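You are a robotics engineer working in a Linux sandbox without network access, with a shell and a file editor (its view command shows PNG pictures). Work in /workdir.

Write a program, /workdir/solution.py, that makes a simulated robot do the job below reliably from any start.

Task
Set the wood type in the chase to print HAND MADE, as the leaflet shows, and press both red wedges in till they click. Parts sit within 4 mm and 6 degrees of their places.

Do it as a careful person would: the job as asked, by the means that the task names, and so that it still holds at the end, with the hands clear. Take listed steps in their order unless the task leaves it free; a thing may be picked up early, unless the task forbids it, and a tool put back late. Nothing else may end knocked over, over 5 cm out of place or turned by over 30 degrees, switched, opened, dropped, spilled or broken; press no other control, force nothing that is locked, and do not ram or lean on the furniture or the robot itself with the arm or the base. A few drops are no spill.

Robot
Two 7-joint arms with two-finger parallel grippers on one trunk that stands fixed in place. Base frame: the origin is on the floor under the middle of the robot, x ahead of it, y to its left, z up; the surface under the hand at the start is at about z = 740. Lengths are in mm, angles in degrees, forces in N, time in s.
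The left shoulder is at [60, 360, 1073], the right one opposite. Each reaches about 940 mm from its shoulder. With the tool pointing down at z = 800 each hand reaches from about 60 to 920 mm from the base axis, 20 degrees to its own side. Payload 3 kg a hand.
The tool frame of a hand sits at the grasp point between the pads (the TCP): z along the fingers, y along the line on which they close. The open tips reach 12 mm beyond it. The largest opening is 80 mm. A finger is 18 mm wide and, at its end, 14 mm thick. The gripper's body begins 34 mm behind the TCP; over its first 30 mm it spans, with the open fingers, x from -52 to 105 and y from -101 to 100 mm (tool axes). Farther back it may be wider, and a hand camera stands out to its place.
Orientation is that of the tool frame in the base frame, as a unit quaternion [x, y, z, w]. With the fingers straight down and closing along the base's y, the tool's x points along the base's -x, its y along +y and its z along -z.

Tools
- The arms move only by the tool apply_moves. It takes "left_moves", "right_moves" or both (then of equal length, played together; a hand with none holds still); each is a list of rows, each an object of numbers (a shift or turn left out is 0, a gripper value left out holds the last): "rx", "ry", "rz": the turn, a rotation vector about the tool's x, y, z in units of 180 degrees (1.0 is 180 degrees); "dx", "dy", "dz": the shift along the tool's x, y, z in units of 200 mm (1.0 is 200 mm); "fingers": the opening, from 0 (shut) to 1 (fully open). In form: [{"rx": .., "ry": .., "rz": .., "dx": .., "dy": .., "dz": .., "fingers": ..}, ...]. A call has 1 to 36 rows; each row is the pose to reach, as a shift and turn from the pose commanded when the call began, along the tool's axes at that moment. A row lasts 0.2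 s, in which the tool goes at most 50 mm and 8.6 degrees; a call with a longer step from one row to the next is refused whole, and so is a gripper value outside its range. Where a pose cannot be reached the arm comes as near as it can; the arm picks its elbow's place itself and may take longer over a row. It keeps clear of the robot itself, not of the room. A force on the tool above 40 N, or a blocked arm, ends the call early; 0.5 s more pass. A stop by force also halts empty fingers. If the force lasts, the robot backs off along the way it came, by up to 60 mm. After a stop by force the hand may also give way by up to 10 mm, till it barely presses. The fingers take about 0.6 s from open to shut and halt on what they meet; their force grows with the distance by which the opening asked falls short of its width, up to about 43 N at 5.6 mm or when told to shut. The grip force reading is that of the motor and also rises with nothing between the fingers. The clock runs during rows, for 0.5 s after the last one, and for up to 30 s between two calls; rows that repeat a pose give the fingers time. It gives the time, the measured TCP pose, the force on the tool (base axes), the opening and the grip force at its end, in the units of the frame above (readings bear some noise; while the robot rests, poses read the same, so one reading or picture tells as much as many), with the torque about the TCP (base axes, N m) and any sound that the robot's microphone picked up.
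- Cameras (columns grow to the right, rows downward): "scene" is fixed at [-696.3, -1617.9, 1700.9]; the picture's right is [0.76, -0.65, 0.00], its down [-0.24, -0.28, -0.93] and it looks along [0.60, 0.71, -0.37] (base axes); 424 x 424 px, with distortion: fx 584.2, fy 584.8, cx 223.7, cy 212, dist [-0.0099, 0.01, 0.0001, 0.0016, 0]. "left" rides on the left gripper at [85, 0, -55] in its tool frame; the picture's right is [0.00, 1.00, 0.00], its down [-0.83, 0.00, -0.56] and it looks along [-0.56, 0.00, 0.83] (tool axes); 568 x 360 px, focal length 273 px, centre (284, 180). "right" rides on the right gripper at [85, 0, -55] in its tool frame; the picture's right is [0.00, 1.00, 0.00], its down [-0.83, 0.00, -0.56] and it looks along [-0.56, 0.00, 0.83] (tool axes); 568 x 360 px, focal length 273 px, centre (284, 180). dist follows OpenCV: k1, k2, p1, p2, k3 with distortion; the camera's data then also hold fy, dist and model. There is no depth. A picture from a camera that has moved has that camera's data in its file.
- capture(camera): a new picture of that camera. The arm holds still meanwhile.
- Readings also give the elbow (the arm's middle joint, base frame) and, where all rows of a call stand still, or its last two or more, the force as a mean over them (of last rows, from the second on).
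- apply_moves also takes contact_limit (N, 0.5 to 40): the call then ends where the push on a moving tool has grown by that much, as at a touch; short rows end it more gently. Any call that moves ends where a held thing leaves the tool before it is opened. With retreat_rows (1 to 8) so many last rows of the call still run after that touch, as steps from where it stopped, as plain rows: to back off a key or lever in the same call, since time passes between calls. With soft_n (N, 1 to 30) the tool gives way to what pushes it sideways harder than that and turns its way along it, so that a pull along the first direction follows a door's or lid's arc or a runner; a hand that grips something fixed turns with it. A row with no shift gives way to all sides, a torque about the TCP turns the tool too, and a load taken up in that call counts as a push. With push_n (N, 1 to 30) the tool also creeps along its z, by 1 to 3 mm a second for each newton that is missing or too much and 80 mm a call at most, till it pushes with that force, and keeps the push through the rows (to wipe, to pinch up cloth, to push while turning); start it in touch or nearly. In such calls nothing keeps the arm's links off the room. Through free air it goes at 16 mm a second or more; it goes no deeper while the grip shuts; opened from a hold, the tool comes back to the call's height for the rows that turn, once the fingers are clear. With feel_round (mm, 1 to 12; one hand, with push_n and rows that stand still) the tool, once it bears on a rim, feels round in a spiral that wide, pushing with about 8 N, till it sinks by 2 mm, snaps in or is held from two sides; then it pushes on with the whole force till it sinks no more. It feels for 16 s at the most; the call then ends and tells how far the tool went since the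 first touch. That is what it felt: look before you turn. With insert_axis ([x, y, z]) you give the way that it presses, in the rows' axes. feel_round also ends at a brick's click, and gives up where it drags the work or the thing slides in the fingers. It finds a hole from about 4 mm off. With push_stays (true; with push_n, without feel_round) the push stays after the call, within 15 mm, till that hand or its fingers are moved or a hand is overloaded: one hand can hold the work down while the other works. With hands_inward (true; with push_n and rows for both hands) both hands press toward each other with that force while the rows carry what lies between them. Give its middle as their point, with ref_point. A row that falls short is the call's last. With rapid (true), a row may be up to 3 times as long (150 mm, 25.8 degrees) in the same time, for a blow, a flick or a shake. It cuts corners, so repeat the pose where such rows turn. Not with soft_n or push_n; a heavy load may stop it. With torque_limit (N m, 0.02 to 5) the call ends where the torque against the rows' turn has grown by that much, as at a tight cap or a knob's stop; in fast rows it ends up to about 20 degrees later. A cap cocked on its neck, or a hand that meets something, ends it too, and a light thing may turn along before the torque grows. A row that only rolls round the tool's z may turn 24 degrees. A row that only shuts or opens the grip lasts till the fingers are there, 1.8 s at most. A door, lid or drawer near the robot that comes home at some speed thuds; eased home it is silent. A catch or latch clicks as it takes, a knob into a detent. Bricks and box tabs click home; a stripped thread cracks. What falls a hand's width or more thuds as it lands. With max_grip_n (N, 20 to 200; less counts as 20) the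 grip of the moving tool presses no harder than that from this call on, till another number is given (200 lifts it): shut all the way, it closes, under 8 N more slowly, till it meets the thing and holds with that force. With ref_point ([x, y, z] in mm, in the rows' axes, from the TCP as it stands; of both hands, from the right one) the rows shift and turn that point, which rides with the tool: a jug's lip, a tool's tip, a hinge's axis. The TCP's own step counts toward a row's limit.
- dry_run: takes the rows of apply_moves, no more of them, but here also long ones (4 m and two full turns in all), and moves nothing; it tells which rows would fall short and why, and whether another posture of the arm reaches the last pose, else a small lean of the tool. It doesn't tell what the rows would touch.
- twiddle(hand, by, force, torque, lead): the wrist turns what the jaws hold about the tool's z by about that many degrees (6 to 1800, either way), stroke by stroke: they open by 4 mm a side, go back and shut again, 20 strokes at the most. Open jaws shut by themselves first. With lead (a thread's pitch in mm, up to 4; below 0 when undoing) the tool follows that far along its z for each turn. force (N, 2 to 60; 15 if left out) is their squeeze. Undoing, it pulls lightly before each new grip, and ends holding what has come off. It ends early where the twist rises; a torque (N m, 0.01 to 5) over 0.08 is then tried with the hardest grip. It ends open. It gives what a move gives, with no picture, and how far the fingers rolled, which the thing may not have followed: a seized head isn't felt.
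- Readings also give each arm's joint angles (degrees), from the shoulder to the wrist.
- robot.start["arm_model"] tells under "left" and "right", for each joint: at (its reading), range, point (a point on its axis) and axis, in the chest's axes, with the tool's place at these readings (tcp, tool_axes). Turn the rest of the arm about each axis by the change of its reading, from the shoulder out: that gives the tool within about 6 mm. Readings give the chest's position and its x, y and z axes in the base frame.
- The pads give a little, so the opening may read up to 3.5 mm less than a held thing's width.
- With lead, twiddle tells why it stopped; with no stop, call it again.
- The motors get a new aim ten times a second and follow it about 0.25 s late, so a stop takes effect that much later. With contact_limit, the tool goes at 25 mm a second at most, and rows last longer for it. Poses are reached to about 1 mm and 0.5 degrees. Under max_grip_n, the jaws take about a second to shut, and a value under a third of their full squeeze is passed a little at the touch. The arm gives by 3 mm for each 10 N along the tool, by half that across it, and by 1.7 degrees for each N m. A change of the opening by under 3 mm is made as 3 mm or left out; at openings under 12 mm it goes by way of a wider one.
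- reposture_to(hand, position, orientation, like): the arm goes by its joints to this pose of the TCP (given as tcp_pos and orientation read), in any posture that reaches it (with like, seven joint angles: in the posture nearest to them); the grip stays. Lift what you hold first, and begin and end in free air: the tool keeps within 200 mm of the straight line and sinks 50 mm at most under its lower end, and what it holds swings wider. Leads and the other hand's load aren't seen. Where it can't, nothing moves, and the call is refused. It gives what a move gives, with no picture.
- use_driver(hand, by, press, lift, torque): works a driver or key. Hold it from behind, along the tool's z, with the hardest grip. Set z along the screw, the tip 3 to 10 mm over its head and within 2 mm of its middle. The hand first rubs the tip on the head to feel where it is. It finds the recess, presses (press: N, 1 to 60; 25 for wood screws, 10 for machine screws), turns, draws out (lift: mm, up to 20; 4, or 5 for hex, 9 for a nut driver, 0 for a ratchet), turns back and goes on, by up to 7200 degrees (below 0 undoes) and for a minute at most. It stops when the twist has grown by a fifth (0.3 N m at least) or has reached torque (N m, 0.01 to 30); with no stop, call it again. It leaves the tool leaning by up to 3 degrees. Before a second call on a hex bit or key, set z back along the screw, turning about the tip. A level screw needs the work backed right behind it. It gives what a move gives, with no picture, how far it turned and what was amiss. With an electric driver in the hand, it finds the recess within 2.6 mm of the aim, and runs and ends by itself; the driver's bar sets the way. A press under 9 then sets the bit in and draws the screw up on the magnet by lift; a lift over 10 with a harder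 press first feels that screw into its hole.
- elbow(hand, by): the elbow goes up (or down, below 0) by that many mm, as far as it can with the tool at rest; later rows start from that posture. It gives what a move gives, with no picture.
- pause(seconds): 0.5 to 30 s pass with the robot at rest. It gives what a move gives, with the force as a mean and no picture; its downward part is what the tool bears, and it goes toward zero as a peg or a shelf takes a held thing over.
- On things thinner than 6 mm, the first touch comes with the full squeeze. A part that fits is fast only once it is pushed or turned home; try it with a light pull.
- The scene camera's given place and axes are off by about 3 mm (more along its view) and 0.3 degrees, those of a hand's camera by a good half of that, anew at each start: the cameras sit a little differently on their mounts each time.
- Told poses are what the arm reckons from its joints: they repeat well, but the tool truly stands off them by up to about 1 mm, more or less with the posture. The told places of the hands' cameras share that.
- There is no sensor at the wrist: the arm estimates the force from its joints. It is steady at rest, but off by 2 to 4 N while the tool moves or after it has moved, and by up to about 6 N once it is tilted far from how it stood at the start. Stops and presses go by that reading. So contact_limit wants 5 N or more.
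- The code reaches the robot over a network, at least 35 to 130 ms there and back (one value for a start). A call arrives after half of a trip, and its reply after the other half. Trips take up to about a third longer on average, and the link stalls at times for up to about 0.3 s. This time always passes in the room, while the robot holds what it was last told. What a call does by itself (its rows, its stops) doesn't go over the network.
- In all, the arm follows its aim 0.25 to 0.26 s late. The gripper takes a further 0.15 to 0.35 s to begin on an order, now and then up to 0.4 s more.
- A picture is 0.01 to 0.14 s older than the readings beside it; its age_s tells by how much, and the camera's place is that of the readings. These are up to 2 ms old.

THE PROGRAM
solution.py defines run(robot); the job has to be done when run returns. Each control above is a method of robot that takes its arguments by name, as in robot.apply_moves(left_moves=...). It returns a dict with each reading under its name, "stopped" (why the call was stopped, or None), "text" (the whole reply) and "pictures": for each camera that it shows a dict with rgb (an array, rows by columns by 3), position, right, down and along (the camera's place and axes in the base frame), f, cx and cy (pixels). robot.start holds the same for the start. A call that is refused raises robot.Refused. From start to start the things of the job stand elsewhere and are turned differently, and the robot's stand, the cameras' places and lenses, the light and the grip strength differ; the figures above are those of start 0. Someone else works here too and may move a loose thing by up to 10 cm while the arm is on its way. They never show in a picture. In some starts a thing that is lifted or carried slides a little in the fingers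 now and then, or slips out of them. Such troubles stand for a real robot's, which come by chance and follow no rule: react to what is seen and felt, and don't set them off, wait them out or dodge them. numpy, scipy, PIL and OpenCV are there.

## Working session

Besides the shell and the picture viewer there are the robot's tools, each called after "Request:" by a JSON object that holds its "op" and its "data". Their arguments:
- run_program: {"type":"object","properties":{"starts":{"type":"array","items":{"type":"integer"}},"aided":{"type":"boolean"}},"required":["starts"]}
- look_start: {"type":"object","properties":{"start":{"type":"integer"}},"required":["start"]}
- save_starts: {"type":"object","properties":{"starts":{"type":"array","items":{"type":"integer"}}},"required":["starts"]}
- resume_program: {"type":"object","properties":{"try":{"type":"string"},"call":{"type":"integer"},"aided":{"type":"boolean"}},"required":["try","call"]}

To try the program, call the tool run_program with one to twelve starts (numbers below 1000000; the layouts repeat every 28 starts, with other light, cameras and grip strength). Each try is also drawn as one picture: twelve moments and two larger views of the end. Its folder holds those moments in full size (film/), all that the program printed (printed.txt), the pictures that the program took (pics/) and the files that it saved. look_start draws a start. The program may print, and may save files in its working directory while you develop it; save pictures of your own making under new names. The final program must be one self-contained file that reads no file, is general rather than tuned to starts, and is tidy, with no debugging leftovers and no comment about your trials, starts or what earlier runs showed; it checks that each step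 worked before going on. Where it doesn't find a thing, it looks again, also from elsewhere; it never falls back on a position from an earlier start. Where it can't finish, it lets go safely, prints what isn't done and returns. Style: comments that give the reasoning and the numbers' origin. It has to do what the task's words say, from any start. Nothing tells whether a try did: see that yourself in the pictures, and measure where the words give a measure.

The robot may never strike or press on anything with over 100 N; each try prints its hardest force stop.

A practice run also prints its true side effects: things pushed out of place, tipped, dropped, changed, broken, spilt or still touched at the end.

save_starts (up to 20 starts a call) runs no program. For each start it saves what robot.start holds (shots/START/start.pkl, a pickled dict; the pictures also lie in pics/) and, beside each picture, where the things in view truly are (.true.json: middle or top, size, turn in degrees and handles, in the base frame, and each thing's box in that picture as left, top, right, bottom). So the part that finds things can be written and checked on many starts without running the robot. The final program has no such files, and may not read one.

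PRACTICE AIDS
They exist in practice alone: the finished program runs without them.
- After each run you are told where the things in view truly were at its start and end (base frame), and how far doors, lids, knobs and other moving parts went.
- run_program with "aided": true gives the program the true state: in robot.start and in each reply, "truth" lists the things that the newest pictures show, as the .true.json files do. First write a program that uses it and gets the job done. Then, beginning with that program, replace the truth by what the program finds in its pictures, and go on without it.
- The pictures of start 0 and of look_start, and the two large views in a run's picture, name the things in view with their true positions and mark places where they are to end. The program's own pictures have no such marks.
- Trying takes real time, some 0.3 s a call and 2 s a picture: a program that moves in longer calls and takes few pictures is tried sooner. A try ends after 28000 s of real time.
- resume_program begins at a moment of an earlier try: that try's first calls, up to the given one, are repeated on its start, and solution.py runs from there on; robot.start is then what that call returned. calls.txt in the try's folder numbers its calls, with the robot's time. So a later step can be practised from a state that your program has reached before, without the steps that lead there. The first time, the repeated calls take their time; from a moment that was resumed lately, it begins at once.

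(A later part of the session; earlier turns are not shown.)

```bash
cd /workdir && cat src/c_finders.py
```

```text
# ---------------------------------------------------------------------------------------------------------------
# Finding things
# ---------------------------------------------------------------------------------------------------------------
def draw_glyph(name, scale=10):
    """The raised part of a block's face as a mask, scale pixels to the mm; rows run along y."""
    def pixels(points):
        return np.round((np.array(points) + (14, 20)) * scale).astype(np.int32)

    mask, field = np.zeros((2, 40 * scale + 1, 28 * scale + 1), np.uint8)
    if name == 'leaf':
        cv2.fillPoly(mask, [pixels(LEAF_HALF + [(-x, y) for x, y in LEAF_HALF[::-1]])], 1)
    else:
        cv2.polylines(mask, [pixels(stroke) for stroke in STROKES[name]], False, 1, round(STROKE * scale))
    cv2.rectangle(field, pixels((-11.5, -17)), pixels((11.5, 17)), 1, -1)
    return mask & field


def unit_rows(rows):
    rows = rows - rows.mean(-1, keepdims=True)
    return rows / (np.linalg.norm(rows, axis=-1, keepdims=True) + 1e-6)


# A face is compared with the glyphs every 2 mm, halfway up the relief.
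FACE = lifted(grid((-13, -19), (13, 19), 2.0).reshape(-1, 2), SIZES['block'][2] + RELIEF / 2)
RAISED = np.array([cv2.GaussianBlur(np.float32(draw_glyph(name)), (0, 0), 8) for name in GLYPHS])
WOODS = (LABEL['block'], LABEL['bar'])


def bare_wood(sight=(0, 0, 1)):
    """Where each glyph leaves wood to be seen along this line of sight.  From aslant, its flanks hide some too."""
    places = FACE[:, :2] + np.linspace(-0.5, 0.5, 3)[:, None, None] * RELIEF * np.divide(sight[:2], sight[2])
    columns, rows = np.moveaxis(np.clip(np.round((places + (14, 20)) * 10).astype(int), 0, (280, 400)), 2, 0)
    return 1 - RAISED[:, rows, columns].max(1)


def read_block(view, T, slack=2.0):
    """The best reading of a block that stands at T either way round, give or take slack mm and 3 degrees a mm.

    Its score is 1 at best, and below 0.6 where there is no block.
    """
    readings = []
    for lie in (T, T @ pose(yaw=180)):
        turns = np.array([lie @ pose(yaw=3 * turn) for turn in np.arange(-slack, slack + 0.5)])
        shifts = grid((-slack, -slack), (slack, slack), 1.0).reshape(-1, 2)
        poses = np.concatenate([pose(*shift) @ turns for shift in shifts])
        pixels = view.project(np.einsum('nij,kj->nki', poses[:, :3, :3], FACE) + poses[:, None, :3, 3])
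        bare = bare_wood(apply(inverse(lie), view.eye) - FACE.mean(0))
        wood_share = np.isin(view.sample(view.label, pixels), WOODS) @ ((bare > 0.9).T / (bare > 0.9).sum(1))
        scores = unit_rows(view.sample(view.wood, pixels)) @ unit_rows(bare).T * np.minimum(wood_share / 0.85, 1) ** 2
        where, glyph = np.unravel_index(scores.argmax(), scores.shape)
        readings.append(Part(GLYPHS[glyph], poses[where], float(scores.max())))
    return max(readings, key=lambda block: block.score)


def find_blocks(view, z):
    """Upright blocks that stand at the height z: the glyphs are tried wherever there is enough wood."""
    level = z + FACE[0, 2]
    reach = 1.25 * (view.eye[2] - level)   # seen more aslant, the relief hides too much of the face
    places = view.ground(1.0, reach + 25)
    pixels = view.project(lifted(places, level))
    wood, labels = view.sample(view.wood, pixels), view.sample(view.label, pixels)
    likely = cv2.blur(np.float32(np.isin(labels, WOODS)), (29, 29)) > 0.18
    likely &= cv2.blur(np.float32(labels == UNSEEN), (29, 29)) < 0.05
    likely &= np.linalg.norm(places - view.eye[:2], axis=2) < reach
    rows, columns = (26 + 2 * index for index in np.nonzero(likely[26:-26:2, 26:-26:2]))
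    if not len(rows):
        return []
    spots, yaws, scores = places[rows, columns], np.arange(0, 180, 10.0), []
    faces = unit_rows(np.vstack([bare_wood(), bare_wood()[:, ::-1]]))   # either way round
    for yaw in yaws:
        right, up = np.round(apply(pose(yaw=yaw), FACE)[:, :2]).astype(int).T
        seen = wood.take((rows * wood.shape[1] + columns)[:, None] + up * wood.shape[1] + right)
        scores.append((unit_rows(seen) @ faces.T).max(1))
    best, turn = np.max(scores, axis=0), yaws[np.argmax(scores, axis=0)]
    tried, blocks = [], []
    while best.max() > 0.5:
        i = best.argmax()
        tried.append(read_block(view, pose(*spots[i], z, turn[i])))
        best[np.linalg.norm(spots - spots[i], axis=1) < 7] = 0
    for block in sorted(tried, key=lambda block: -block.score):
        if block.score > 0.68 and all(distance(block.T, other.T) > 24 for other in blocks):
            blocks.append(block)
    return blocks


def match_rectangles(layers, places, yaws):
    """The best place and turn of a pattern.  Each layer is a map of evidence with its rectangles and weights."""
    cell = places[0, 1, 0] - places[0, 0, 0]
    half = max(np.hypot(*np.maximum(np.abs(low), np.abs(high))) for _, shapes in layers for low, high, _ in shapes)
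    half = np.ceil(half / cell) * cell
    offsets = lifted(grid((-half, -half), (half, half), cell), 0)
    best = (-np.inf, None, None)
    for yaw in yaws:
        local = apply(pose(yaw=-yaw), offsets)[..., :2]
        score = 0
        for evidence, shapes in layers:
            kernel = sum(weight * np.clip(np.minimum(local - low, high - local) / cell + 0.5, 0, 1).prod(2)
                         for low, high, weight in shapes)
            score = score + cv2.filter2D(evidence, -1, np.float32(kernel * cell ** 2), borderType=cv2.BORDER_CONSTANT)
        if score.max() > best[0]:
            best = (float(score.max()), places.reshape(-1, 2)[score.argmax()], yaw)
    return best


def find_plain(view, z, kind):
    """Bars, sticks or wedges that lie at the height z.

    A place lies under a thing only if the thing's colour shows there both at its top and at its foot; that
    takes the side faces out of the outline.
    """
    x, y, height = SIZES[kind]
    places = view.ground(2.0, 2 * (view.eye[2] - z))
    top, foot = view.plan(places, z + height - 1), view.plan(places, z + 2)
    colours = list(WOODS) if kind == 'bar' else [LABEL[kind]]   # in glare a bar is as pale as a block
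    under = np.isin(top, colours) & np.isin(foot, colours)
    beside = ~(np.isin(top, colours + [UNSEEN]) & np.isin(foot, colours + [UNSEEN]))
    evidence = np.float32(under) - beside
    boxes = cv2.connectedComponentsWithStats(np.uint8(under))[2]
    shapes = [((-x / 2, -y / 2), (x / 2, y / 2), 1.5), ((-x / 2 - 4, -y / 2 - 4), (x / 2 + 4, y / 2 + 4), -0.5)]
    found = []
    for left, up, wide, high, cells in boxes[1:]:
        crop = np.s_[max(up - 20, 0):up + high + 20, max(left - 20, 0):left + wide + 20]
        while 0.25 < cells * 4 / (x * y) < 4:
            score, place, yaw = match_rectangles([(evidence[crop], shapes)], places[crop], np.arange(0, 180, 360 / x))
            score /= x * y + 0.5 * ((x + 8) * (y + 8) - x * y)
            if score < 0.45:
                break
            found.append(Part(kind, pose(*place, z, yaw), score))
            taken = found[-1].box().gap(lifted(places[crop], z + 5)) < 2
            evidence[crop][taken] = -1
            cells -= taken.sum()
    return found


def find_chase(views, places):
    """The chase, from its grey rim with table round it; the red in the pockets tells which way it faces."""
    def evidence(name, z):
        labels = np.array([view.plan(places, TABLE + z) for view in views])
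        seen = (labels != UNSEEN).sum(0)
        return np.float32((2.0 * (labels == LABEL[name]).sum(0) - seen) / np.maximum(seen, 1))

    outer, inner = np.array(OUTER), np.array(INNER)
    rim = [(-outer, outer, 1), (-inner, inner, -1)]
    round_it = [(-outer - 20, outer + 20, 1), (-outer - 8, outer + 8, -1)]
    marks = [((x - MARK_HALF, MARK_Y[0]), (x + MARK_HALF, MARK_Y[1]), 3) for x in POCKETS]
    layers = [(evidence('grey', RIM), rim), (evidence('table', RIM / 2), round_it),
              (np.maximum(evidence('wedge', FLOOR) + 0.7, 0), marks)]
    score, place, yaw = match_rectangles(layers, places, np.arange(0, 360, 4))
    return pose(*place, TABLE, yaw), score / (4 * (outer.prod() - inner.prod()))


def find_leaflet(views):
    """The room that the leaflet takes up.  Its foot is where no picture shows the table, but something pale."""
    places = grid((600, -600), (1200, 600), 3.0)
    labels = np.array([view.plan(places, TABLE) for view in views])
    table = (labels == LABEL['table']).any(0)
    evidence = np.float32((labels == LABEL['grey']).any(0) & ~table) - table
    shapes = [((0, -LEAFLET_HALF), (60, LEAFLET_HALF), 2), ((-20, -LEAFLET_HALF - 20), (60, LEAFLET_HALF + 20), -1)]
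    _, place, yaw = match_rectangles([(evidence, shapes)], places, np.arange(-20, 20.1, 1))
    return Box(pose(*place, TABLE, yaw, LEAFLET_LEAN), (0, -LEAFLET_HALF, -150), (300, LEAFLET_HALF, 300))
```

```bash
cd /workdir && cat src/d_arm.py src/e_bench.py
```

```text
# ---------------------------------------------------------------------------------------------------------------
# The arms.  A hand's pose is that of its tool, turned over so that z points up: y is the line on which the
# fingers close, and the camera stands out toward -x.
# ---------------------------------------------------------------------------------------------------------------
DOWN = pose(pitch=180)
ROW_TIME, ROW_TURN = 0.2, 8.0
BRISK, EASY, SLOW = 220.0, 120.0, 25.0   # mm/s: on the way, near things, and where something may be touched
# The wrist lies 207 mm behind the TCP and 88 mm to the shoulder's side of it, and gets 720 mm from the shoulder.
# It bends up by 33 degrees and turns 164 either way from its middle; some of that is kept to spare.
WRIST_BACK, WRIST_ASIDE, WRIST_REACH, WRIST_BEND, WRIST_TURN = 207.0, 88.0, 720.0, -26.0, 150.0


def hand_points(opening):
    """Points on the underside of a hand and on its fingers, in the hand's frame."""
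    # A finger grows thicker by a fifth of the height above its pad.
    fingers = [(x, side * (opening / 2 + share * (FINGER_THICK + max(z - 4, 0) / 5)), z)
               for side in (-1, 1) for share in (0, 1 / 3, 2 / 3, 1) for x in np.linspace(-PAD_HALF, PAD_HALF, 5)
               for z in (-TIP, -6, 0, 8, 16)]
    # The body is a slab that tapers toward the fingers; the camera stands out on one side, a small box on the other.
    body = [(x, y, z) for thick, wide, z in ((24, 92, 34), (32, 102, 43), (32, 102, 70), (32, 102, 100))
            for x in (-thick, 0, thick) for y in np.linspace(-wide, wide, 15)]
    camera = [(x, y, z) for x in (-105, -90, -75, -55, 52) for y in (-20, 0, 20) for z in (38, 80)]
    return np.array(fingers + body + camera)


class Arm:
    def __init__(self, robot, side):
        self.robot, self.side, self.sign = robot, side, 1 if side == 'left' else -1
        self.shoulder = np.array([60.0, 360.0 * self.sign, 1073.0])
        self.rest = pose(340, 440 * self.sign, 1100)   # high up beside the shoulder, out of the other arm's way
        self.mount, self.cast = MOUNT, np.zeros(2)
        self.load = None   # the part in the fingers and its grip
        self.clicks = 0
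        self.read(robot.start)
        self.aim = self.hand
        # A picture tells where its camera was, with a fixed error that shows while the arm is at rest.
        self.told_off = robot.start['pictures'][side]['position'] - (self.hand @ DOWN @ MOUNT)[:3, 3]

    def read(self, reply):
        tool = pose(*reply[self.side + '_tcp_pos'])
        tool[:3, :3] = Rotation.from_quat(reply[self.side + '_orientation']).as_matrix()
        self.hand, self.opening = tool @ DOWN, reply[self.side + '_grip_width']
        self.clicks += any(word in str(reply.get('heard')) for word in ('snap', 'click'))

    def bearing(self, hand):
        x, y = hand[:2, 3] - self.shoulder[:2]
        return float(np.degrees(np.arctan2(y, x)))

    def twist(self, hand):
        """About how far the last joint stands from its middle."""
        return wrap(heading(hand) - self.bearing(hand) + 45 * self.sign)

    def stretch(self, hand):
        """How far the wrist lies from the shoulder."""
        arm = hand[:3, 3] + WRIST_BACK * hand[:3, 2] - self.shoulder
        along = arm @ hand[:3, 2]
        return float(np.hypot(along, np.sqrt(arm @ arm - along ** 2) - WRIST_ASIDE))

    def bend(self, hand):
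        """About how far the wrist is bent down from the forearm's line; the arm's links are 327 and 393 mm long."""
        span = min(self.stretch(hand), 719.0)
        outward = pose(yaw=self.bearing(hand))[:3, 0]
        lean = -np.arcsin(hand[:3, 2] @ outward)
        wrist = hand[2, 3] + WRIST_BACK * hand[2, 2] - WRIST_ASIDE * np.sin(lean)
        forearm = (np.arcsin(np.clip((self.shoulder[2] - wrist) / span, -1, 1))
                   + np.arccos(min((393 ** 2 + span ** 2 - 327 ** 2) / (2 * 393 * span), 1)))
        return float(78 - np.degrees(forearm + lean))

    def reaches(self, hand, spare=10.0):
        return (self.stretch(hand) < WRIST_REACH - spare and abs(self.twist(hand)) < WRIST_TURN
                and self.bend(hand) > WRIST_BEND)

    def line(self, start, goal, speed=BRISK):
        """A pose for each row of a straight move.  The hand turns the way round that its last joint allows."""
        turn = self.twist(goal) - self.twist(start) + wrap(self.bearing(goal) - self.bearing(start))
        first, last = (difference(pose(*T[:3, 3], heading(T)), T) for T in (start, goal))
        shift = goal[:3, 3] - start[:3, 3]
        rows = max(np.linalg.norm(shift) / (speed * ROW_TIME),
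                   np.hypot(turn, np.linalg.norm(last - first)) / (ROW_TURN * min(1, speed / EASY)), 1)
        return [nudged(pose(*(start[:3, 3] + share * shift), heading(start) + share * turn),
                       first + share * (last - first)) for share in np.linspace(0, 1, int(np.ceil(rows)) + 1)[1:]]

    def go(self, *goals, speed=BRISK, opening=None, wait=0, **options):
        """Move through the goals, then wait some rows.  Returns why the move was cut short, or None."""
        poses = [self.aim]
        for goal in goals:
            poses += self.line(poses[-1], goal, speed)
        poses = poses[1:] + poses[-1:] * wait
        while poses:
            rows = []
            for hand in poses[:36]:
                step = difference(self.aim @ DOWN, hand @ DOWN)
                if np.linalg.norm(step[3:]) > 170:   # a rotation vector would flip over at 180 degrees
                    break
                row = dict(zip(('dx', 'dy', 'dz', 'rx', 'ry', 'rz'), map(float, step / np.repeat((200, 180), 3))))
                rows.append(row if opening is None else dict(row, fingers=float(min(opening / 80, 1))))
            reply = self.robot.apply_moves(**{self.side + '_moves': rows}, **options)
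            self.read(reply)
            stopped = reply['stopped'] or ('out of reach' if 'out of reach' in reply['text'] else None)
            if stopped:   # the robot then takes the pose that it got to as its aim
                self.aim = self.hand
                return stopped
            self.aim, poses = poses[len(rows) - 1], poses[len(rows):]
        return None

    def swing(self, hand):
        """Go to a pose by the joints, with the elbow on top.

        In straight moves the elbow wanders, till a joint comes to its end; this sets it right again.
        """
        like = [-self.sign * self.bearing(hand), 5, 0, 135, 0, 45, self.sign * self.twist(hand) - 45]
        self.read(self.robot.reposture_to(hand=self.side, position=hand[:3, 3].tolist(), like=like,
                                          orientation=Rotation.from_matrix((hand @ DOWN)[:3, :3]).as_quat().tolist()))
        self.aim = hand if np.abs(difference(hand, self.hand)).max() < 2 else self.hand

    def drawn_in(self, hand):
        """An upright pose near this one from which a swing can't meet the leaflet, nor sink to the table's things."""
        out = hand[:2, 3] - self.shoulder[:2]
        place = self.shoulder[:2] + out * min(1, 520 / np.linalg.norm(out))
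        return pose(*place, max(hand[2, 3], TABLE + 110), heading(hand))

    def picture(self):
        """A picture of the hand's camera, and the tool's pose as it was taken."""
        picture = self.robot.capture(camera=self.side)['pictures'][self.side]
        camera = pose(*(picture['position'] - self.told_off))
        axes = np.array([picture['right'], picture['down'], picture['along']]).T
        camera[:3, :3] = Rotation.from_matrix(axes).as_matrix()
        return picture, camera @ inverse(MOUNT)

    def look(self, opening=None):
        return View(*self.picture(), self.mount, self.opening if opening is None else opening, self.cast)

    def calibrate(self, pictures):
        """Learn the camera's colour cast and true place from pictures of the table, taken with open fingers."""
        self.cast = table_hue(pictures)
        shifts = [true_mount(picture, self.opening, self.cast) for picture in pictures]
        shifts = [shift for shift, support in shifts if support > 0.5]
        if shifts:
            self.mount = pose(*np.median(shifts, axis=0)) @ MOUNT
# ---------------------------------------------------------------------------------------------------------------
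# What is known of the table
# ---------------------------------------------------------------------------------------------------------------
def same_thing(a, b):
    """Whether two sightings take up the same room."""
    return min(a.box().gap(b.T[:3, 3] + (0, 0, 8)), b.box().gap(a.T[:3, 3] + (0, 0, 8))) < 3


def share_of(view, points, name):
    return float(np.mean(view.labels_at(points) == LABEL[name]))


def on_table(view, part):
    """Whether table shows on most sides of a sighting, as it doesn't round the floor's boards or a printed part."""
    ways = np.array([(x, y) for x in (-1, 0, 1) for y in (-1, 0, 1) if x or y])
    places = ways[:, None] * (part.size[:2] / 2 + np.arange(5, 50, 5)[:, None])
    labels = view.sample(view.label, view.project(apply(part.T, lifted(places, 0))))
    return np.isin(labels, (LABEL['table'], UNSEEN)).any(1).sum() > 5


def top_face(part):
    half = part.size[:2] / 2 - 2
    return apply(part.T, lifted(grid(-half, half, 4.0).reshape(-1, 2), part.size[2]))


def refine(view, part):
    """A sighting, fitted to the picture's edges.  A block's face is read again where its edges say it is."""
    guesses = [part.T @ pose(x) for x in ((0, -4, 4) if part.size[0] > 100 else (0,))]
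    T, support = fit_part(view, part, guesses, (4, 4, 0.5, 0, 0, 4))
    if support < 0.4:
        return part
    if part.kind == 'block':
        return read_block(view, T, 0.0)
    return Part(part.name, T, part.score)


class Bench:
    def __init__(self):
        self.chase, self.leaflet = None, Box(pose(2000), (0, 0, 0), (1, 1, 1))   # out of the way till it is seen
        self.loose, self.set = [], []   # a set part's pose is kept in the chase's frame

    def note(self, view):
        """Bring the list of loose parts up to date.  Returns those that this picture shows."""
        found = find_blocks(view, TABLE) + [part for kind in ('bar', 'stick', 'wedge')
                                            for part in find_plain(view, TABLE, kind)]
        whole_chase = Box(self.chase, (-OUTER[0], -OUTER[1], -5), (*OUTER, RIM))
        found = [refine(view, part) for part in found if whole_chase.gap(part.T[:3, 3]) > 0
                 and on_table(view, part) and self.before_leaflet(part.T[:3, 3]) > 0]
        for part in found:
            part.score *= min(1.0, 250 / np.linalg.norm(part.T[:3, 3] - view.eye))   # a near sighting is worth more
        self.loose = [old for old in self.loose if share_of(view, top_face(old), 'table') < 0.6]
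        for part in found:
            rivals = [old for old in self.loose if same_thing(old, part)]
            if all(part.score > old.score - 0.05 or old.kind != part.kind for old in rivals):
                self.loose = [old for old in self.loose if old not in rivals] + [part]
        return found

    def before_leaflet(self, points):
        return self.leaflet.gap(points)

    def set_boxes(self):
        return [part.box(self.chase @ part.T) for part in self.set]

    def obstacles(self, but=None):
        return [part.box() for part in self.loose if part is not but] + self.set_boxes() + chase_boxes(self.chase)

    def room(self, points, but=None):
        """The least distance of these points from the leaflet and from the things on the table."""
        low = points[points[:, 2] < TABLE + 60]
        gaps = [self.before_leaflet(points).min() - 4]   # the leaflet's place is less well known
        if len(low):
            middle, radius = low.mean(0), np.linalg.norm(low - low.mean(0), axis=1).max()
            gaps += [box.gap(low).min() for box in self.obstacles(but) if box.gap(middle) < radius + 15]
        return min(gaps)

    def follow_chase(self, view, hiding=()):
        """Fit the chase to a picture.  False if it is not where it was."""
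        level = pose(*self.chase[:2, 3], TABLE, heading(self.chase))
        hiding = list(hiding) + self.set_boxes() + chase_boxes(level)[1:]
        T, support, spread = fit_edges(view, CHASE_EDGES, level, (4, 4, 0.8, 0.25, 0.25, 2), hiding, (10, 6, 3, 2))
        self.last_fit = (support, spread)
        if support < 0.45 or spread[:2].max() > 1.5:
            return False
        self.chase = T
        return True
```

```bash
cd /workdir && cat src/f_job.py
```

```text
# ---------------------------------------------------------------------------------------------------------------
# The job
# ---------------------------------------------------------------------------------------------------------------
CARRY = 36.0        # a carried part's underside, over the table: 8 mm above the type in the chase
SLIDE = RIM + 2.0   # at this height a part clears the rim, but can be pushed against its taller neighbours
HOVER = 55.0        # the hand looks at a part from this far above its grip
NIP = 1.5           # a part is pushed this far past its neighbour's face; arm and chase give way by that much
# How high the fingertips are on a part that is to be set.  They have to stay over the rim; on a bar they have to
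# stay over the type beside it, so a bar is held by its top and falls the last 12 mm.
TIP_HEIGHT = {'block': 11.0, 'stick': 11.0, 'wedge': 12.5, 'bar': 12.5}
DEEP = 4.0          # the fingertips' height on a part that is only moved on the table


class Trouble(Exception):
    """A step went wrong, and may be tried again."""


class Slot:
    """A part's place in the chase, and the way into it as poses in the chase's frame.

    The chase leaves 1 or 2 mm of play, about as much as camera and arm may be off.  So a part comes down beside
    its place, at start, and is pushed to end, against what is already there, before it goes down to the floor.
    """

    def __init__(self, name, x, y, start, end, yaw=0.0):
        self.name, self.T = name, pose(x, y, FLOOR, yaw)
        self.above, self.end = pose(*start, CARRY - FLOOR) @ self.T, pose(*end) @ self.T
        self.rest = pose(0, min(end[1], 0)) @ self.T
        self.way = [pose(*shift, SLIDE - FLOOR) @ self.T for shift in (start, end)]
        if name == 'stick':   # it has no neighbour, so its far end is dipped under the rim's top and pushed there
            def dipped(shift, tilt):
                return pose(*shift, 6) @ self.T @ pose(65.5, pitch=tilt) @ pose(-65.5)
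            self.way = [dipped(start, 5), dipped(end, 5), dipped(end, 0)]


def leaflet_steps():
    """The slots in the leaflet's order.  Type is set mirrored, so each line reads from the side stick leftward."""
    block_x = [48.0 - 28.0 * i for i in range(5)]
    # The second line is set down 20 mm short, which leaves room for a finger behind it; its bar pushes it home.
    return ([Slot('stick', 71, 0, (-3, -4), (0, 0.5 + NIP), yaw=90)]
            + [Slot(name, x, 46, (-3, -2.5), (NIP, -2.5)) for name, x in zip(('H', 'A', 'N', 'D', 'leaf'), block_x)]
            + [Slot('bar', -8, 18, (-3, -7), (NIP, NIP))]
            + [Slot(name, x, -10, (-3, -20), (NIP, -20)) for name, x in zip(('leaf', 'M', 'A', 'D', 'E'), block_x)]
            + [Slot('bar', -8, -38, (-3, -24), (NIP, NIP))]
            + [Slot('wedge', x, -55, (0, -3), (0, 0)) for x in POCKETS])


class Grip:
    """A way to hold a part: the hand's pose in the part's frame."""

    def __init__(self, part, for_setting, turn, along, pitch, roll):
        self.width, self.rolled = part.size[0 if turn % 180 else 1], roll != 0
        self.span = self.width + 12 * abs(np.sin(np.radians(roll)))   # what the fingers have to straddle
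        T = pose(yaw=turn) @ pose(along, pitch=pitch, roll=roll)
        lowest = apply(T, [(x, y * (self.span / 2 + 3 + FINGER_THICK), -TIP)
                           for x in (-PAD_HALF, PAD_HALF) for y in (-1, 1)])[:, 2].min()
        aside = -3.0 if for_setting and part.kind == 'wedge' else 0.0   # keeps the fingers off the bar beside it
        self.T = pose(0, aside, (TIP_HEIGHT[part.kind] if for_setting else DEEP) - lowest) @ T
        self.cost = abs(pitch) + 1.5 * abs(roll) + 40 * abs(along) / part.size[1 if turn % 180 else 0]
        # To look at the part, the hand stays high enough for its camera to look down at 48 degrees or more.
        eye = (self.T @ DOWN @ MOUNT)[:3, 3] - (0, 0, part.size[2])
        self.hover = pose(z=max(HOVER, 1.1 * np.hypot(*eye[:2]) - eye[2])) @ self.T


def grips_for(part, for_setting):
    """Grips, the plainest first.  A leaning hand reaches farther and keeps off the leaflet.

    Pitched, its pads still lie flat on the part.  Rolled, they don't, which is good enough only on the table.
    """
    long = part.kind in ('bar', 'stick')
    if for_setting:
        choices = ((90, 270) if part.kind == 'wedge' else (0, 180), (0, -20, 20) if long else (0,),
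                   range(-15, 16, 5), (0,))
    else:
        choices = (range(0, 360, 180 if long else 90), range(-50, 51, 25) if long else (0, -5, 5),
                   range(-40, 41, 10), range(-20, 21, 10))
    return sorted((Grip(part, for_setting, *choice) for choice in itertools.product(*choices)),
                  key=lambda grip: grip.cost)


class Job:
    def __init__(self, robot):
        self.robot, self.bench = robot, Bench()
        self.arms = [Arm(robot, 'left'), Arm(robot, 'right')]

    # -- Getting about ------------------------------------------------------------------------------------------
    def route(self, arm, goal, load=None):
        """Waypoints to a goal, or None.  Far out or near the leaflet, the hand draws back before it turns."""
        start = arm.aim
        points = hand_points(80)[::3] if load is None else np.vstack([hand_points(80)[::3], load.corners()])
        for back in (0, 40, 80, 130, 200):
            stops = [pose(-back * np.cos(np.radians(arm.bearing(T))), -back * np.sin(np.radians(arm.bearing(T)))) @ T
                     for T in (start, goal) if back] + [goal]
            poses = [T for a, b in zip([start] + stops, stops) for T in arm.line(a, b)]
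            least = min([8.0] + [self.bench.before_leaflet(apply(T, points)).min() - 1 for T in (start, goal)])
            if all(arm.stretch(T) < WRIST_REACH and self.bench.before_leaflet(apply(T, points)).min() > least
                   for T in poses):
                return stops
        return None

    def travel(self, arm, goal, **options):
        part, grip = arm.load or (None, None)
        stops = self.route(arm, goal, part and part.box(inverse(grip.T)))
        if stops is None:
            raise Trouble('there is no way past the leaflet')
        self.move(arm, *stops, wait=1, **options)

    def move(self, arm, *goals, **options):
        stopped = arm.go(*goals, **options)
        if stopped:
            raise Trouble(stopped)

    def approach(self, arm, goal, opening=80):
        """Bring an empty hand to a pose, with the other arm out of the way."""
        for other in self.arms:
            if other is not arm:
                self.park(other)
        if np.abs(difference(arm.aim, goal) / (3, 3, 6, 1, 1, 1)).max() > 40:
            self.draw_in(arm)
            arm.swing(arm.drawn_in(goal))
        self.travel(arm, goal, opening=opening)

    def draw_in(self, arm):
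        goal = arm.drawn_in(arm.aim)
        if np.abs(difference(arm.aim, goal)).max() > 20:
            arm.go(*(self.route(arm, goal) or [goal]))

    def park(self, arm):
        if distance(arm.aim, arm.rest) > 20:
            self.draw_in(arm)
            arm.swing(arm.rest)

    # -- Looking round ------------------------------------------------------------------------------------------
    def survey(self, shift=(0, 0)):
        """Eight pictures from 260 mm up cover the table; the camera is tipped to look nearly straight down."""
        views = []
        for arm in self.arms:
            shots = []
            for x, y in np.add(((480, 400), (480, 135), (740, 135), (740, 400)), shift):
                (self.travel if shots else self.approach)(arm, pose(x, y * arm.sign, TABLE + 260, pitch=19))
                shots.append(arm.picture())
            arm.calibrate([picture for picture, _ in shots])
            views += [View(*shot, arm.mount, arm.opening, arm.cast) for shot in shots]
        self.bench.chase, score = find_chase(views, grid((250, -500), (1000, 500), 4.0))
        log('chase score', score)
        self.bench.leaflet = find_leaflet(views)
        for view in views:
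            self.bench.note(view)

    def look_at(self, arm, place):
        """A picture from 200 mm up, which covers more than 100 mm all round the place."""
        goal = pose(np.clip(place[0] + 20, 400, 740), np.clip(place[1], -420, 420), TABLE + 200, pitch=19)
        if not arm.reaches(goal):
            arm = self.arms[0 if place[1] > 0 else 1]
        self.approach(arm, goal)
        return arm.look()

    # -- Choosing -----------------------------------------------------------------------------------------------
    def leeway(self, arm, part, T, grip):
        """How much room there is for an arm to take a part at T with this grip, or to leave it there."""
        hand = T @ grip.T
        if not (arm.reaches(hand, spare=5) and arm.reaches(T @ grip.hover, spare=5)):
            return -1.0
        return min(self.bench.room(apply(hand, hand_points(grip.span + 6)), but=part),
                   (WRIST_REACH - arm.stretch(hand)) / 3)

    def can_set(self, arm, slot, grip):
        hands = [self.bench.chase @ T @ grip.T for T in [slot.above, *slot.way, slot.end]]
        return (all(map(arm.reaches, hands))
                and self.bench.before_leaflet(apply(hands[-1], hand_points(grip.width))).min() > 8)

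    def direct_ways(self, part, T, slot):
        """Ways to take a part from T straight to its slot, as (arm, the part's pose, grip), the plainest first."""
        lies = [T, T @ pose(yaw=180)] if part.name in SAME_BOTH_WAYS else [T]
        for grip in grips_for(part, True):
            ways = [(arm, lie, grip) for arm in self.arms if self.can_set(arm, slot, grip)
                    for lie in lies if self.leeway(arm, part, lie, grip) > 2.5]
            yield from sorted(ways, key=lambda way: self.effort(*way, self.bench.chase @ slot.T))

    def effort(self, arm, T, grip, goal):
        """Long reaches and wide turns of the wrist count against a way, and so does a change of arms."""
        ends = (T @ grip.T, goal @ grip.T)
        return (sum(max(arm.stretch(hand) - 600, 0) for hand in ends) + abs(arm.twist(ends[0]) - arm.twist(ends[1])) / 4
                + 30 * (distance(arm.aim, arm.rest) < 20))

    def way_round(self, part, slot):
        """An arm and a grip that take a part to a free place, from which it can go straight to its slot."""
        places = grid((400, -420), (730, 420), 30.0).reshape(-1, 2)
        detour = sum(np.linalg.norm(places - T[:2, 3], axis=1) for T in (part.T, part.T, self.bench.chase))
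        gaps = np.min([box.gap(lifted(places, TABLE + 3)) for box in self.bench.obstacles(but=part)], axis=0)
        places = [places[i] for i in np.argsort(detour) if gaps[i] > 45]
        holds = [(self.leeway(arm, part, part.T, grip), arm, grip) for grip in grips_for(part, False) for arm in self.arms]
        holds = sorted((hold for hold in holds if hold[0] > 0), key=lambda hold: hold[2].cost - 8 * min(hold[0], 6))
        holds = [hold[1:] for hold in holds]
        outline = top_face(part) - (0, 0, part.size[2] - 3)
        outline = apply(inverse(part.T), outline)
        for place, turn in itertools.product(places, (0, 45, -45, 90, -90)):
            T = pose(*place, TABLE, heading(part.T) + turn)
            hold = next((hold for hold in holds[:6] if self.leeway(hold[0], part, T, hold[1]) > 6), None)
            if hold and self.bench.room(apply(T, outline), but=part) > 12 and any(self.direct_ways(part, T, slot)):
                return (*hold, T)
        return None

    def choose(self, slot):
        """Which part to fetch for a slot, and how: (part, arm, grip, place on the table or None for the slot)."""
        parts = sorted((part for part in self.bench.loose if part.name == slot.name),
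                       key=lambda part: distance(part.T, self.bench.chase))
        for part in parts:
            for arm, part.T, grip in self.direct_ways(part, part.T, slot):
                return part, arm, grip, None
        for part in parts:
            way = self.way_round(part, slot)
            if way:
                return (part, *way)
        raise Trouble('out of reach' if parts else 'not found')

    # -- Handling -----------------------------------------------------------------------------------------------
    def pick_up(self, part, arm, grip):
        """Look at a part from just above, and take it."""
        bench = self.bench
        self.approach(arm, part.T @ grip.hover)
        bench.loose.remove(part)
        seen = [new for new in bench.note(arm.look()) if new.name == part.name and distance(new.T, part.T) < 15]
        if not seen:
            raise Trouble('it is no longer where it was')
        part, turn = seen[0], heading(seen[0].T) - heading(part.T)
        if part.name in SAME_BOTH_WAYS and abs(wrap(turn)) > 90:
            part.T, turn = part.T @ pose(yaw=180), turn + 180
        if abs(wrap(turn)) > 12 or self.leeway(arm, part, part.T, grip) < 0:
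            return False
        hand = part.T @ grip.T
        opening = next((grip.span + extra for extra in ((8, 6) if grip.rolled else (14, 11, 8, 6))
                        if bench.room(apply(hand, hand_points(grip.span + extra)), but=part) > 3), grip.span + 5)
        self.move(arm, pose(z=part.size[2] + 6 - DEEP) @ hand, speed=EASY, opening=opening, wait=3)
        self.move(arm, hand, speed=SLOW, contact_limit=10)
        arm.go(hand, opening=0, wait=2)
        if not grip.width - 3.5 < arm.opening < grip.span + 1.5:
            width = arm.opening
            arm.go(hand, opening=opening, wait=3)
            raise Trouble('the fingers closed to %.1f mm' % width)
        bench.loose = [other for other in bench.loose if other is not part]
        arm.load = part, grip
        self.move(arm, pose(z=CARRY) @ hand, speed=EASY)
        return True

    def measure_hold(self, arm):
        """Look at the part in the fingers.  Returns the picture, and the hand's pose in the part's frame."""
        part, grip = arm.load
        view = arm.look(grip.width)
        hand = view.tool @ DOWN
        T = hand @ inverse(grip.T)
        # The pads fix the part along the line on which they close; it can slide and turn between them.
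        across_y = abs(grip.T[1, 1]) > 0.5
        leeway = (3, 0.3, 3, 0.3, 4, 0.3) if across_y else (0.3, 3, 3, 4, 0.3, 0.3)
        T, support, spread = fit_edges(view, box_edges(part, T, view.eye), T, leeway, part.relief(T), (12, 8, 4, 2.5))
        log('hold', part.name, difference(hand @ inverse(grip.T), T), '%.2f' % support, T[:3, 3])
        return view, inverse(T) @ hand

    def let_go(self, arm):
        _, grip = arm.load
        arm.go(arm.aim, opening=grip.span + 5, wait=2)
        arm.load = None
        arm.go(pose(z=HOVER + 15) @ arm.aim, speed=EASY)
        if np.abs(difference(arm.aim, arm.hand)).max() > 2:   # a press leaves the robot's own aim deeper
            arm.aim = arm.hand

    def put_down(self, arm, T):
        part, grip = arm.load
        self.travel(arm, pose(z=CARRY) @ T @ grip.T, speed=EASY)
        self.move(arm, pose(z=12) @ T @ grip.T, speed=EASY)
        arm.go(pose(z=0.5) @ T @ grip.T, speed=SLOW, contact_limit=8)
        self.let_go(arm)
        self.bench.loose.append(Part(part.name, T, 0.5))

    def seat(self, arm, slot):
        """One try at bringing the held part from above its slot down into it.  True if it got there."""
        bench, (part, grip) = self.bench, arm.load
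        self.travel(arm, bench.chase @ slot.above @ grip.T, speed=EASY)
        view, hold = self.measure_hold(arm)
        if not bench.follow_chase(view, [part.box(view.tool @ DOWN @ inverse(hold))]):
            raise Trouble('the chase is not where it was')
        sag = pose(*(arm.aim - view.tool @ DOWN)[:3, 3])
        fingers = hand_points(grip.width + 5)
        solid = chase_boxes(np.eye(4)) + [other.box() for other in bench.set]
        drop = next(z for z in np.arange(0.5, 30, 0.5)
                    if min(box.gap(apply(pose(z=z) @ slot.end @ hold, fingers)).min() for box in solid) > 0.9)
        way = [pose(z=max(0, FLOOR + drop - SLIDE)) @ T for T in slot.way] + [pose(z=drop) @ slot.end]
        first, *pushes, last = [sag @ bench.chase @ T @ hold for T in way]
        if not (arm.go(first, speed=SLOW, contact_limit=8) or arm.go(*pushes, speed=SLOW, wait=1)):
            # The hand goes down from where the push really left it, so that the part doesn't rub on its neighbour.
            arm.go(pose(*0.7 * (arm.hand - arm.aim)[:2, 3]) @ last, speed=SLOW, contact_limit=10)
        log('seat', part.name, 'drop', drop, (arm.hand - last)[:3, 3].round(1), 'chase %.2f' % bench.last_fit[0], bench.chase[:3, 3], '%.1f' % heading(bench.chase))
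        if arm.opening < grip.width - 5:
            raise Trouble('it left the fingers')
        if arm.hand[2, 3] - last[2, 3] < 3.5 and distance(arm.hand, last) < 4:
            return True
        self.move(arm, pose(z=first[2, 3] + CARRY - SLIDE - arm.aim[2, 3]) @ arm.aim, speed=EASY)
        return False

    def press(self, arm, clicks):
        """Push down on a wedge till the arm has heard more than so many clicks."""
        for force in (22, 30):
            if arm.clicks == clicks:
                arm.go(arm.aim, wait=5, push_n=force)
        return arm.clicks > clicks

    def put_in(self, arm, slot):
        (part, grip), clicks = arm.load, arm.clicks
        if not any(self.seat(arm, slot) for _ in range(3)):
            raise Trouble('it does not go down into its place')
        if part.kind == 'wedge':
            log('pressed', self.press(arm, clicks))
        self.let_go(arm)
        view = arm.look()
        self.bench.set.append(Part(part.name, slot.rest))
        for other in self.bench.set:
            if part.kind == 'bar' and other.kind == 'block':
                other.T[1, 3] = 46 if other.T[1, 3] > 20 else -10

    def recover(self, arm):
        if arm.load and arm.opening < arm.load[1].width - 5:
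            arm.load = None
        if arm.load:
            raise Trouble('holding')
        arm.go(pose(z=max(0, TABLE + 80 - arm.aim[2, 3])) @ arm.aim)
        self.bench.note(self.look_at(arm, arm.aim[:2, 3]))

    def fill(self, slot):
        for attempt in range(8):
            part, arm, grip, place = self.choose(slot)
            log('==', slot.name, arm.side, part.T[:2, 3], 'cost %.0f' % grip.cost, None if place is None else place[:2, 3])
            try:
                if not self.pick_up(part, arm, grip):
                    continue
                if place is None:
                    return self.put_in(arm, slot)
                self.put_down(arm, place)
            except Trouble as trouble:
                log('TROUBLE', slot.name, trouble)
                self.recover(arm)
        raise Trouble('gave up')


def run(robot):
    job = Job(robot)
    job.survey()
    for slot in leaflet_steps():
        job.fill(slot)
    for arm in job.arms:
        job.park(arm)
```

```bash
cd /workdir && cat dev/rec.py dev/rv.py dev/x3.py dev/hd.py dev/x1.py dev/mk.sh dev/lib.py dev/t1.py dev/plan.py; ls runs | tail -20
```

```text
# ======================= development only: recorder =======================
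import pickle, traceback, time
np.set_printoptions(suppress=True, precision=2, linewidth=200)
LOGF = None
def log(*a):
    print(*a, file=LOGF, flush=True)
class Rec:
    def __init__(s, robot):
        s.r, s.start, s.Refused, s.calls, s.truth = robot, robot.start, robot.Refused, [], robot.start.get('truth', [])
    def __getattr__(s, name):
        def call(**k):
            o = getattr(s.r, name)(**k)
            s.calls.append((name, k, {a: b for a, b in o.items()}))
            if name == 'capture':
                s.truth = o.get('truth') or []
                ch = [t for t in s.truth if 'chase' in t['name']]
                if ch:
                    C = pose(*ch[0]['centre'][:2], TABLE, ch[0]['yaw']); ins = [(t, apply(inverse(C), t['centre'])) for t in s.truth]
                    log('   #%d pic' % len(s.calls), ch[0]['centre'][:2], ch[0]['yaw'], '; '.join('%s %.0f,%.0f,%.0f y%.0f' % (t['name'].replace('letter ', '').replace(' block', '').split()[-1], *p, wrap(t['yaw'] - ch[0]['yaw'], 180)) for t, p in ins if abs(p[0]) < 95 and abs(p[1]) < 81 and t is not ch[0]))
                else: log('   #%d pic' % len(s.calls))
            if name == 'reposture_to':
                h = k['hand']; log('   #%d t%.0f %s swing' % (len(s.calls), o['t'], h[0]), o[h + '_tcp_pos'], 'j', [round(j) for j in o[h + '_joint angles']], o['stopped'] or '')
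            if name == 'apply_moves':
                h = 'left' if 'left_moves' in k else 'right'
                extra = {a: b for a, b in o.items() if a not in s.start and a != 'truth' and 'joints allow' not in a and 'mean force' not in a and 'stopped in' not in a}
                log('   #%d t%.0f %s n%d' % (len(s.calls), o['t'], h[0], len(k[h + '_moves'])), o[h + '_tcp_pos'], 'F', o[h + '_ft_force'], 'w', o[h + '_grip_width'], 'j', [round(j) for j in o[h + '_joint angles']], (o['stopped'] or '')[:90], extra or '')
            return o
        return call
_run = run
def run(robot):
    global LOGF, REC
    LOGF = open('log.txt', 'w'); REC = Rec(robot)
    try:
        globals().get('trial', _run)(REC)
    except Exception:
        log(traceback.format_exc()); print(traceback.format_exc()[-80:])
    pickle.dump(({a: b for a, b in robot.start.items()}, REC.calls), open('rec.pkl', 'wb'))
from lib import *
import pickle, itertools
NAME=lambda n: 'leaf' if n.startswith('leaf') else n.split()[1].upper() if n.startswith('letter') else {'locking wedge':'wedge','side stick':'stick','spacing bar':'bar','iron chase':'chase'}[n]
class Run:
    def __init__(s,run,cal=None):
        s.start,s.calls=pickle.load(open(f'/workdir/runs/{run}/rec.pkl','rb'))[:2]
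        class R: start=s.start
        s.R=R; s.arms={h:Arm(R,h) for h in ('left','right')}
        for h,a in s.arms.items():
            if cal: c=Run(cal).arms[h]; a.mount,a.cast,a.told_off=c.mount,c.cast,c.told_off; continue
            ps=[o['pictures'][h] for n,k,o in s.calls if n=='capture' and k['camera']==h][:4]
            a.calibrate(ps)
    def pics(s): return [i+1 for i,(n,k,o) in enumerate(s.calls) if n=='capture']
    def view(s,i,opening=None):
        n,k,o=s.calls[i-1]; a=s.arms[k['camera']]
        s.R.capture=lambda camera:o
        last=[oo for nn,kk,oo in s.calls[:i] if a.side+'_grip_width' in oo]
        a.read(last[-1]); return a.look(opening)
    def truth(s,i):
        return [(NAME(t['name']),np.array(t['centre'],float),t['yaw'],t) for t in s.calls[i-1][2].get('truth') or []]
def show(v,pts=(),crop=None,scale=3,lab=False):
    im=np.uint8(np.clip(v.rgb*(110/max(40,np.median(v.rgb))),0,255)) if not lab else np.uint8([[0,90,0],[160,160,160],[230,200,120],[160,90,30],[255,0,0],[0,0,255],[0,255,0]]+[[0,0,0]]*249)[v.label]
    x0,y0,x1,y1=crop or (0,0,im.shape[1],im.shape[0])
    im=cv2.resize(im[y0:y1,x0:x1],None,fx=scale,fy=scale,interpolation=cv2.INTER_CUBIC if not lab else cv2.INTER_NEAREST)
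    for P,col in pts:
        for p in (v.project(P)+0.5-(x0,y0))*scale: cv2.circle(im,(int(p[0]),int(p[1])),1,col,-1)
    return np.ascontiguousarray(im[::-1,::-1])
def save(ims,cols=2,fn='/workdir/dev/m.png'):
    h=max(i.shape[0] for i in ims); w=max(i.shape[1] for i in ims); W=np.zeros((h*((len(ims)+cols-1)//cols),w*cols,3),np.uint8)
    for n,i in enumerate(ims): W[n//cols*h:n//cols*h+i.shape[0],n%cols*w:n%cols*w+i.shape[1]]=i
    cv2.imwrite(fn,W[...,::-1])
from rv import *
import sys
r=Run(sys.argv[1]); ims=[]
for i in map(int,sys.argv[2:]):
    v=r.view(i); print(i,(v.tool@DOWN)[:3,3],heading(v.tool@DOWN))
    fs=find_blocks(v,TABLE)+[p for k in ('bar','stick','wedge') for p in find_plain(v,TABLE,k)]
    pts=[]
    for f in fs:
        g=refine(v,f); print('  ',f.name,'%.2f'%f.score,f.T[:3,3],'%.0f'%heading(f.T),on_table(v,f),'->',g.name,'%.2f'%g.score,g.T[:3,3],'%.0f'%heading(g.T), 'steep %.0f'%v.steepness(f.T[:3,3]+(0,0,20)))
        pts.append((apply(g.T,box_edges(g,g.T,v.eye).points),(255,0,0)))
    ims+=[show(v,pts,scale=1.2),show(v,scale=1.2,lab=True)]
save(ims)
from rv import *
import glob,os
def held(runs):
    out=[]
    for run in runs:
        fn=f'/tmp/held_{run}.pkl'
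        if not os.path.exists(fn):
            r=Run(run); D=[]
            for i in r.pics():
                side=r.calls[i-1][1]['camera']; a=r.arms[side]
                w=[oo for nn,kk,oo in r.calls[:i] if side+'_grip_width' in oo][-1]; tcp=np.array(w[side+'_tcp_pos'])
                t=[t for t in r.truth(i) if t[1][2]>775 and np.linalg.norm(t[1]-tcp)<40]
                if not t: continue
                p=Part(t[0][0],np.eye(4)); width=p.size[0 if p.kind=='wedge' else 1]
                if abs(w[side+'_grip_width']-width)>2: continue
                j=max(j for j in range(i) if r.calls[j][0]=='apply_moves' and r.calls[j][1].get(side+'_moves',[{}])[0].get('fingers')==0)
                r.R.capture=lambda camera:r.calls[i-1][2]
                pic,tool=a.picture(); D.append((run,i,t[0],(pic,tool,a.mount,width,a.cast),r.calls[j][2][side+'_tcp_pos'][2]-740))
            pickle.dump(D,open(fn,'wb'))
        out+=pickle.load(open(fn,'rb'))
    return out
def nominal(d):
    run,i,t,args,zg=d; v=View(*args); H=v.tool@DOWN; p=Part(t[0],np.eye(4))
    top=p.size[2]+(3 if p.kind=='block' else 0)
    Tt=pose(*(t[1]-(0,0,top/2)),heading(H)+(90 if p.kind=='wedge' else 0))
    T0=pose(*H[:2,3],H[2,3]-zg,heading(Tt))
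    o=difference(T0,Tt); k=1 if p.kind=='wedge' else 0
    if p.kind=='wedge': T0=T0@pose(0,3*np.sign(o[1]))
    elif abs(o[0])>10: T0=T0@pose(20*np.sign(o[0]))
    return v,p,T0,Tt,k
from hd import *
import time
D=held([os.path.basename(f) for f in sorted(glob.glob('/workdir/runs/014*'))]+['012_start5','011_start5'])
for name,starts,lee in [('multi',[(a,z) for z in (0,-3,-6) for a in (0,-3,3) ],(1.5,1.5,2)),('m2',[(a,z) for z in (0,-3,-6) for a in (0,-3,3) ],(1,1,1.5))]:
    print(name); R={}; t0=time.time()
    for d in D:
        v,p,T0,Tt,k=nominal(d); L=np.array((lee[0],.3,lee[1],.3,lee[2],.3) if k==0 else (.3,lee[0],lee[1],lee[2],.3,.3))
        T,s=fit_part(v,p,[T0@pose(*((a,0) if k==0 else (0,a)),z) for a,z in starts],L,lit=False); e=difference(Tt,T); R.setdefault(p.kind,[]).append((e[k],e[2],e[4-k],s,difference(T0,T)[k],difference(T0,T)[2]))
        if abs(e[k])>1.6 or abs(e[2])>1.6 or abs(e[4-k])>2.5 or s<0.85: print('  ',d[0],d[1],p.name,'err',e[[k,2,4-k]],'%.2f'%s,'true',difference(T0,Tt)[[k,2]],d[2][3]['tilt'])
    for kk,a in R.items(): print(kk,len(a),np.mean(a,0),np.std(a,0))
    print(time.time()-t0)
#!/bin/bash
# mk.sh [tail files]: builds solution.py
cd /workdir; python3 - "$@" <<'PY'
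import glob,sys
s='\n\n'.join(open(f).read() for f in sorted(glob.glob('src/*.py')))
for f in sys.argv[1:]: s+='\n'+open(f).read()
open('solution.py','w').write(s); compile(s,'solution.py','exec')
PY
import glob
for _f in sorted(glob.glob('/workdir/src/*.py')): exec(compile(open(_f).read(),_f,'exec'))
np.set_printoptions(suppress=True,precision=2,linewidth=200)
def toolof(d):
    T=np.eye(4); p=d['pic']
    T[:3,:3]=np.array([p['right'],p['down'],p['along']]).T@MOUNT[:3,:3].T
    u,_,v=np.linalg.svd(T[:3,:3]); T[:3,:3]=u@v
    T[:3,3]=d['tcp']; return T

def trial(robot):
    arm = Arm(robot, 'left')
    def J(tag, o): log(tag, o['t'], o['left_tcp_pos'], o['left_joint angles'], o['left_elbow'], o['stopped'], [k for k in o if k not in robot.start])
    J('start', robot.start)
    o = robot.elbow(hand='left', by=300); J('elbow', o); log(o['text'][-300:]); arm.read(o); arm.aim = arm.hand
    arm.go(pose(z=100) @ arm.aim, pose(500, 300, 1000))
    q = Rotation.from_matrix((arm.aim @ DOWN)[:3, :3]).as_quat()
    try:
        o = robot.reposture_to(hand='left', position=list(arm.aim[:3, 3]), orientation=list(q), like=[8, -10, 0, 135, 0, 55, 8]); J('repo', o); log(o['text'][-300:])
    except robot.Refused as e:
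        log('refused', e)
    arm.read(o); arm.aim = arm.hand
    for y in (0, 100, 190):
        arm.go(pose(500, 300, 1000, -y))
    o = robot.elbow(hand='left', by=300); J('elbow', o)
    o = robot.elbow(hand='left', by=300); J('elbow', o)
    log(robot.start['arm_model']['left'] if 'arm_model' in robot.start else '')
from lays import *
for s in map(int,sys.argv[1:]) if sys.argv[1:] else range(28):
    j=layout(s); b=j.bench; C=b.chase
    out=[]; t=time.time()
    for slot in leaflet_steps():
        try:
            part,arm,grip,place=j.choose(slot); o=''
            def check(goal):
                if j.route(arm,part.T@grip.hover,arm.rest) is None: out.append('NOROUTE0')
                if j.route(arm,goal@grip.T,pose(z=CARRY)@part.T@grip.T,part.box(inverse(grip.T))) is None: out.append('NOROUTE')
            if place is not None:
                check(pose(z=CARRY)@place)
                o='%s%d%s>'%(arm.side[0],grip.cost,'R'*grip.rolled); part.T=place; part,arm,grip,place=j.choose(slot)
            if grip.cost or o: out.append(slot.name+':'+o+'%s%d'%(arm.side[0],grip.cost))
            b.loose.remove(part); check(C@slot.above)
        except Trouble as e:
            if str(e)!='not found': out.append(slot.name+':FAIL'+str([p.T[:2,3].round().tolist() for p in b.loose if p.name==slot.name]))
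    print(s,'%.0fs'%(time.time()-t),' '.join(out))
003_start0
004_start0
005_start0
005_start3
005_start5
006_start3
007_start3
008_start3
009_start5
010_start5
011_start5
012_start5
012_start9
013_start9
014_start0
014_start1
014_start2
014_start3
014_start4
014_start9
```

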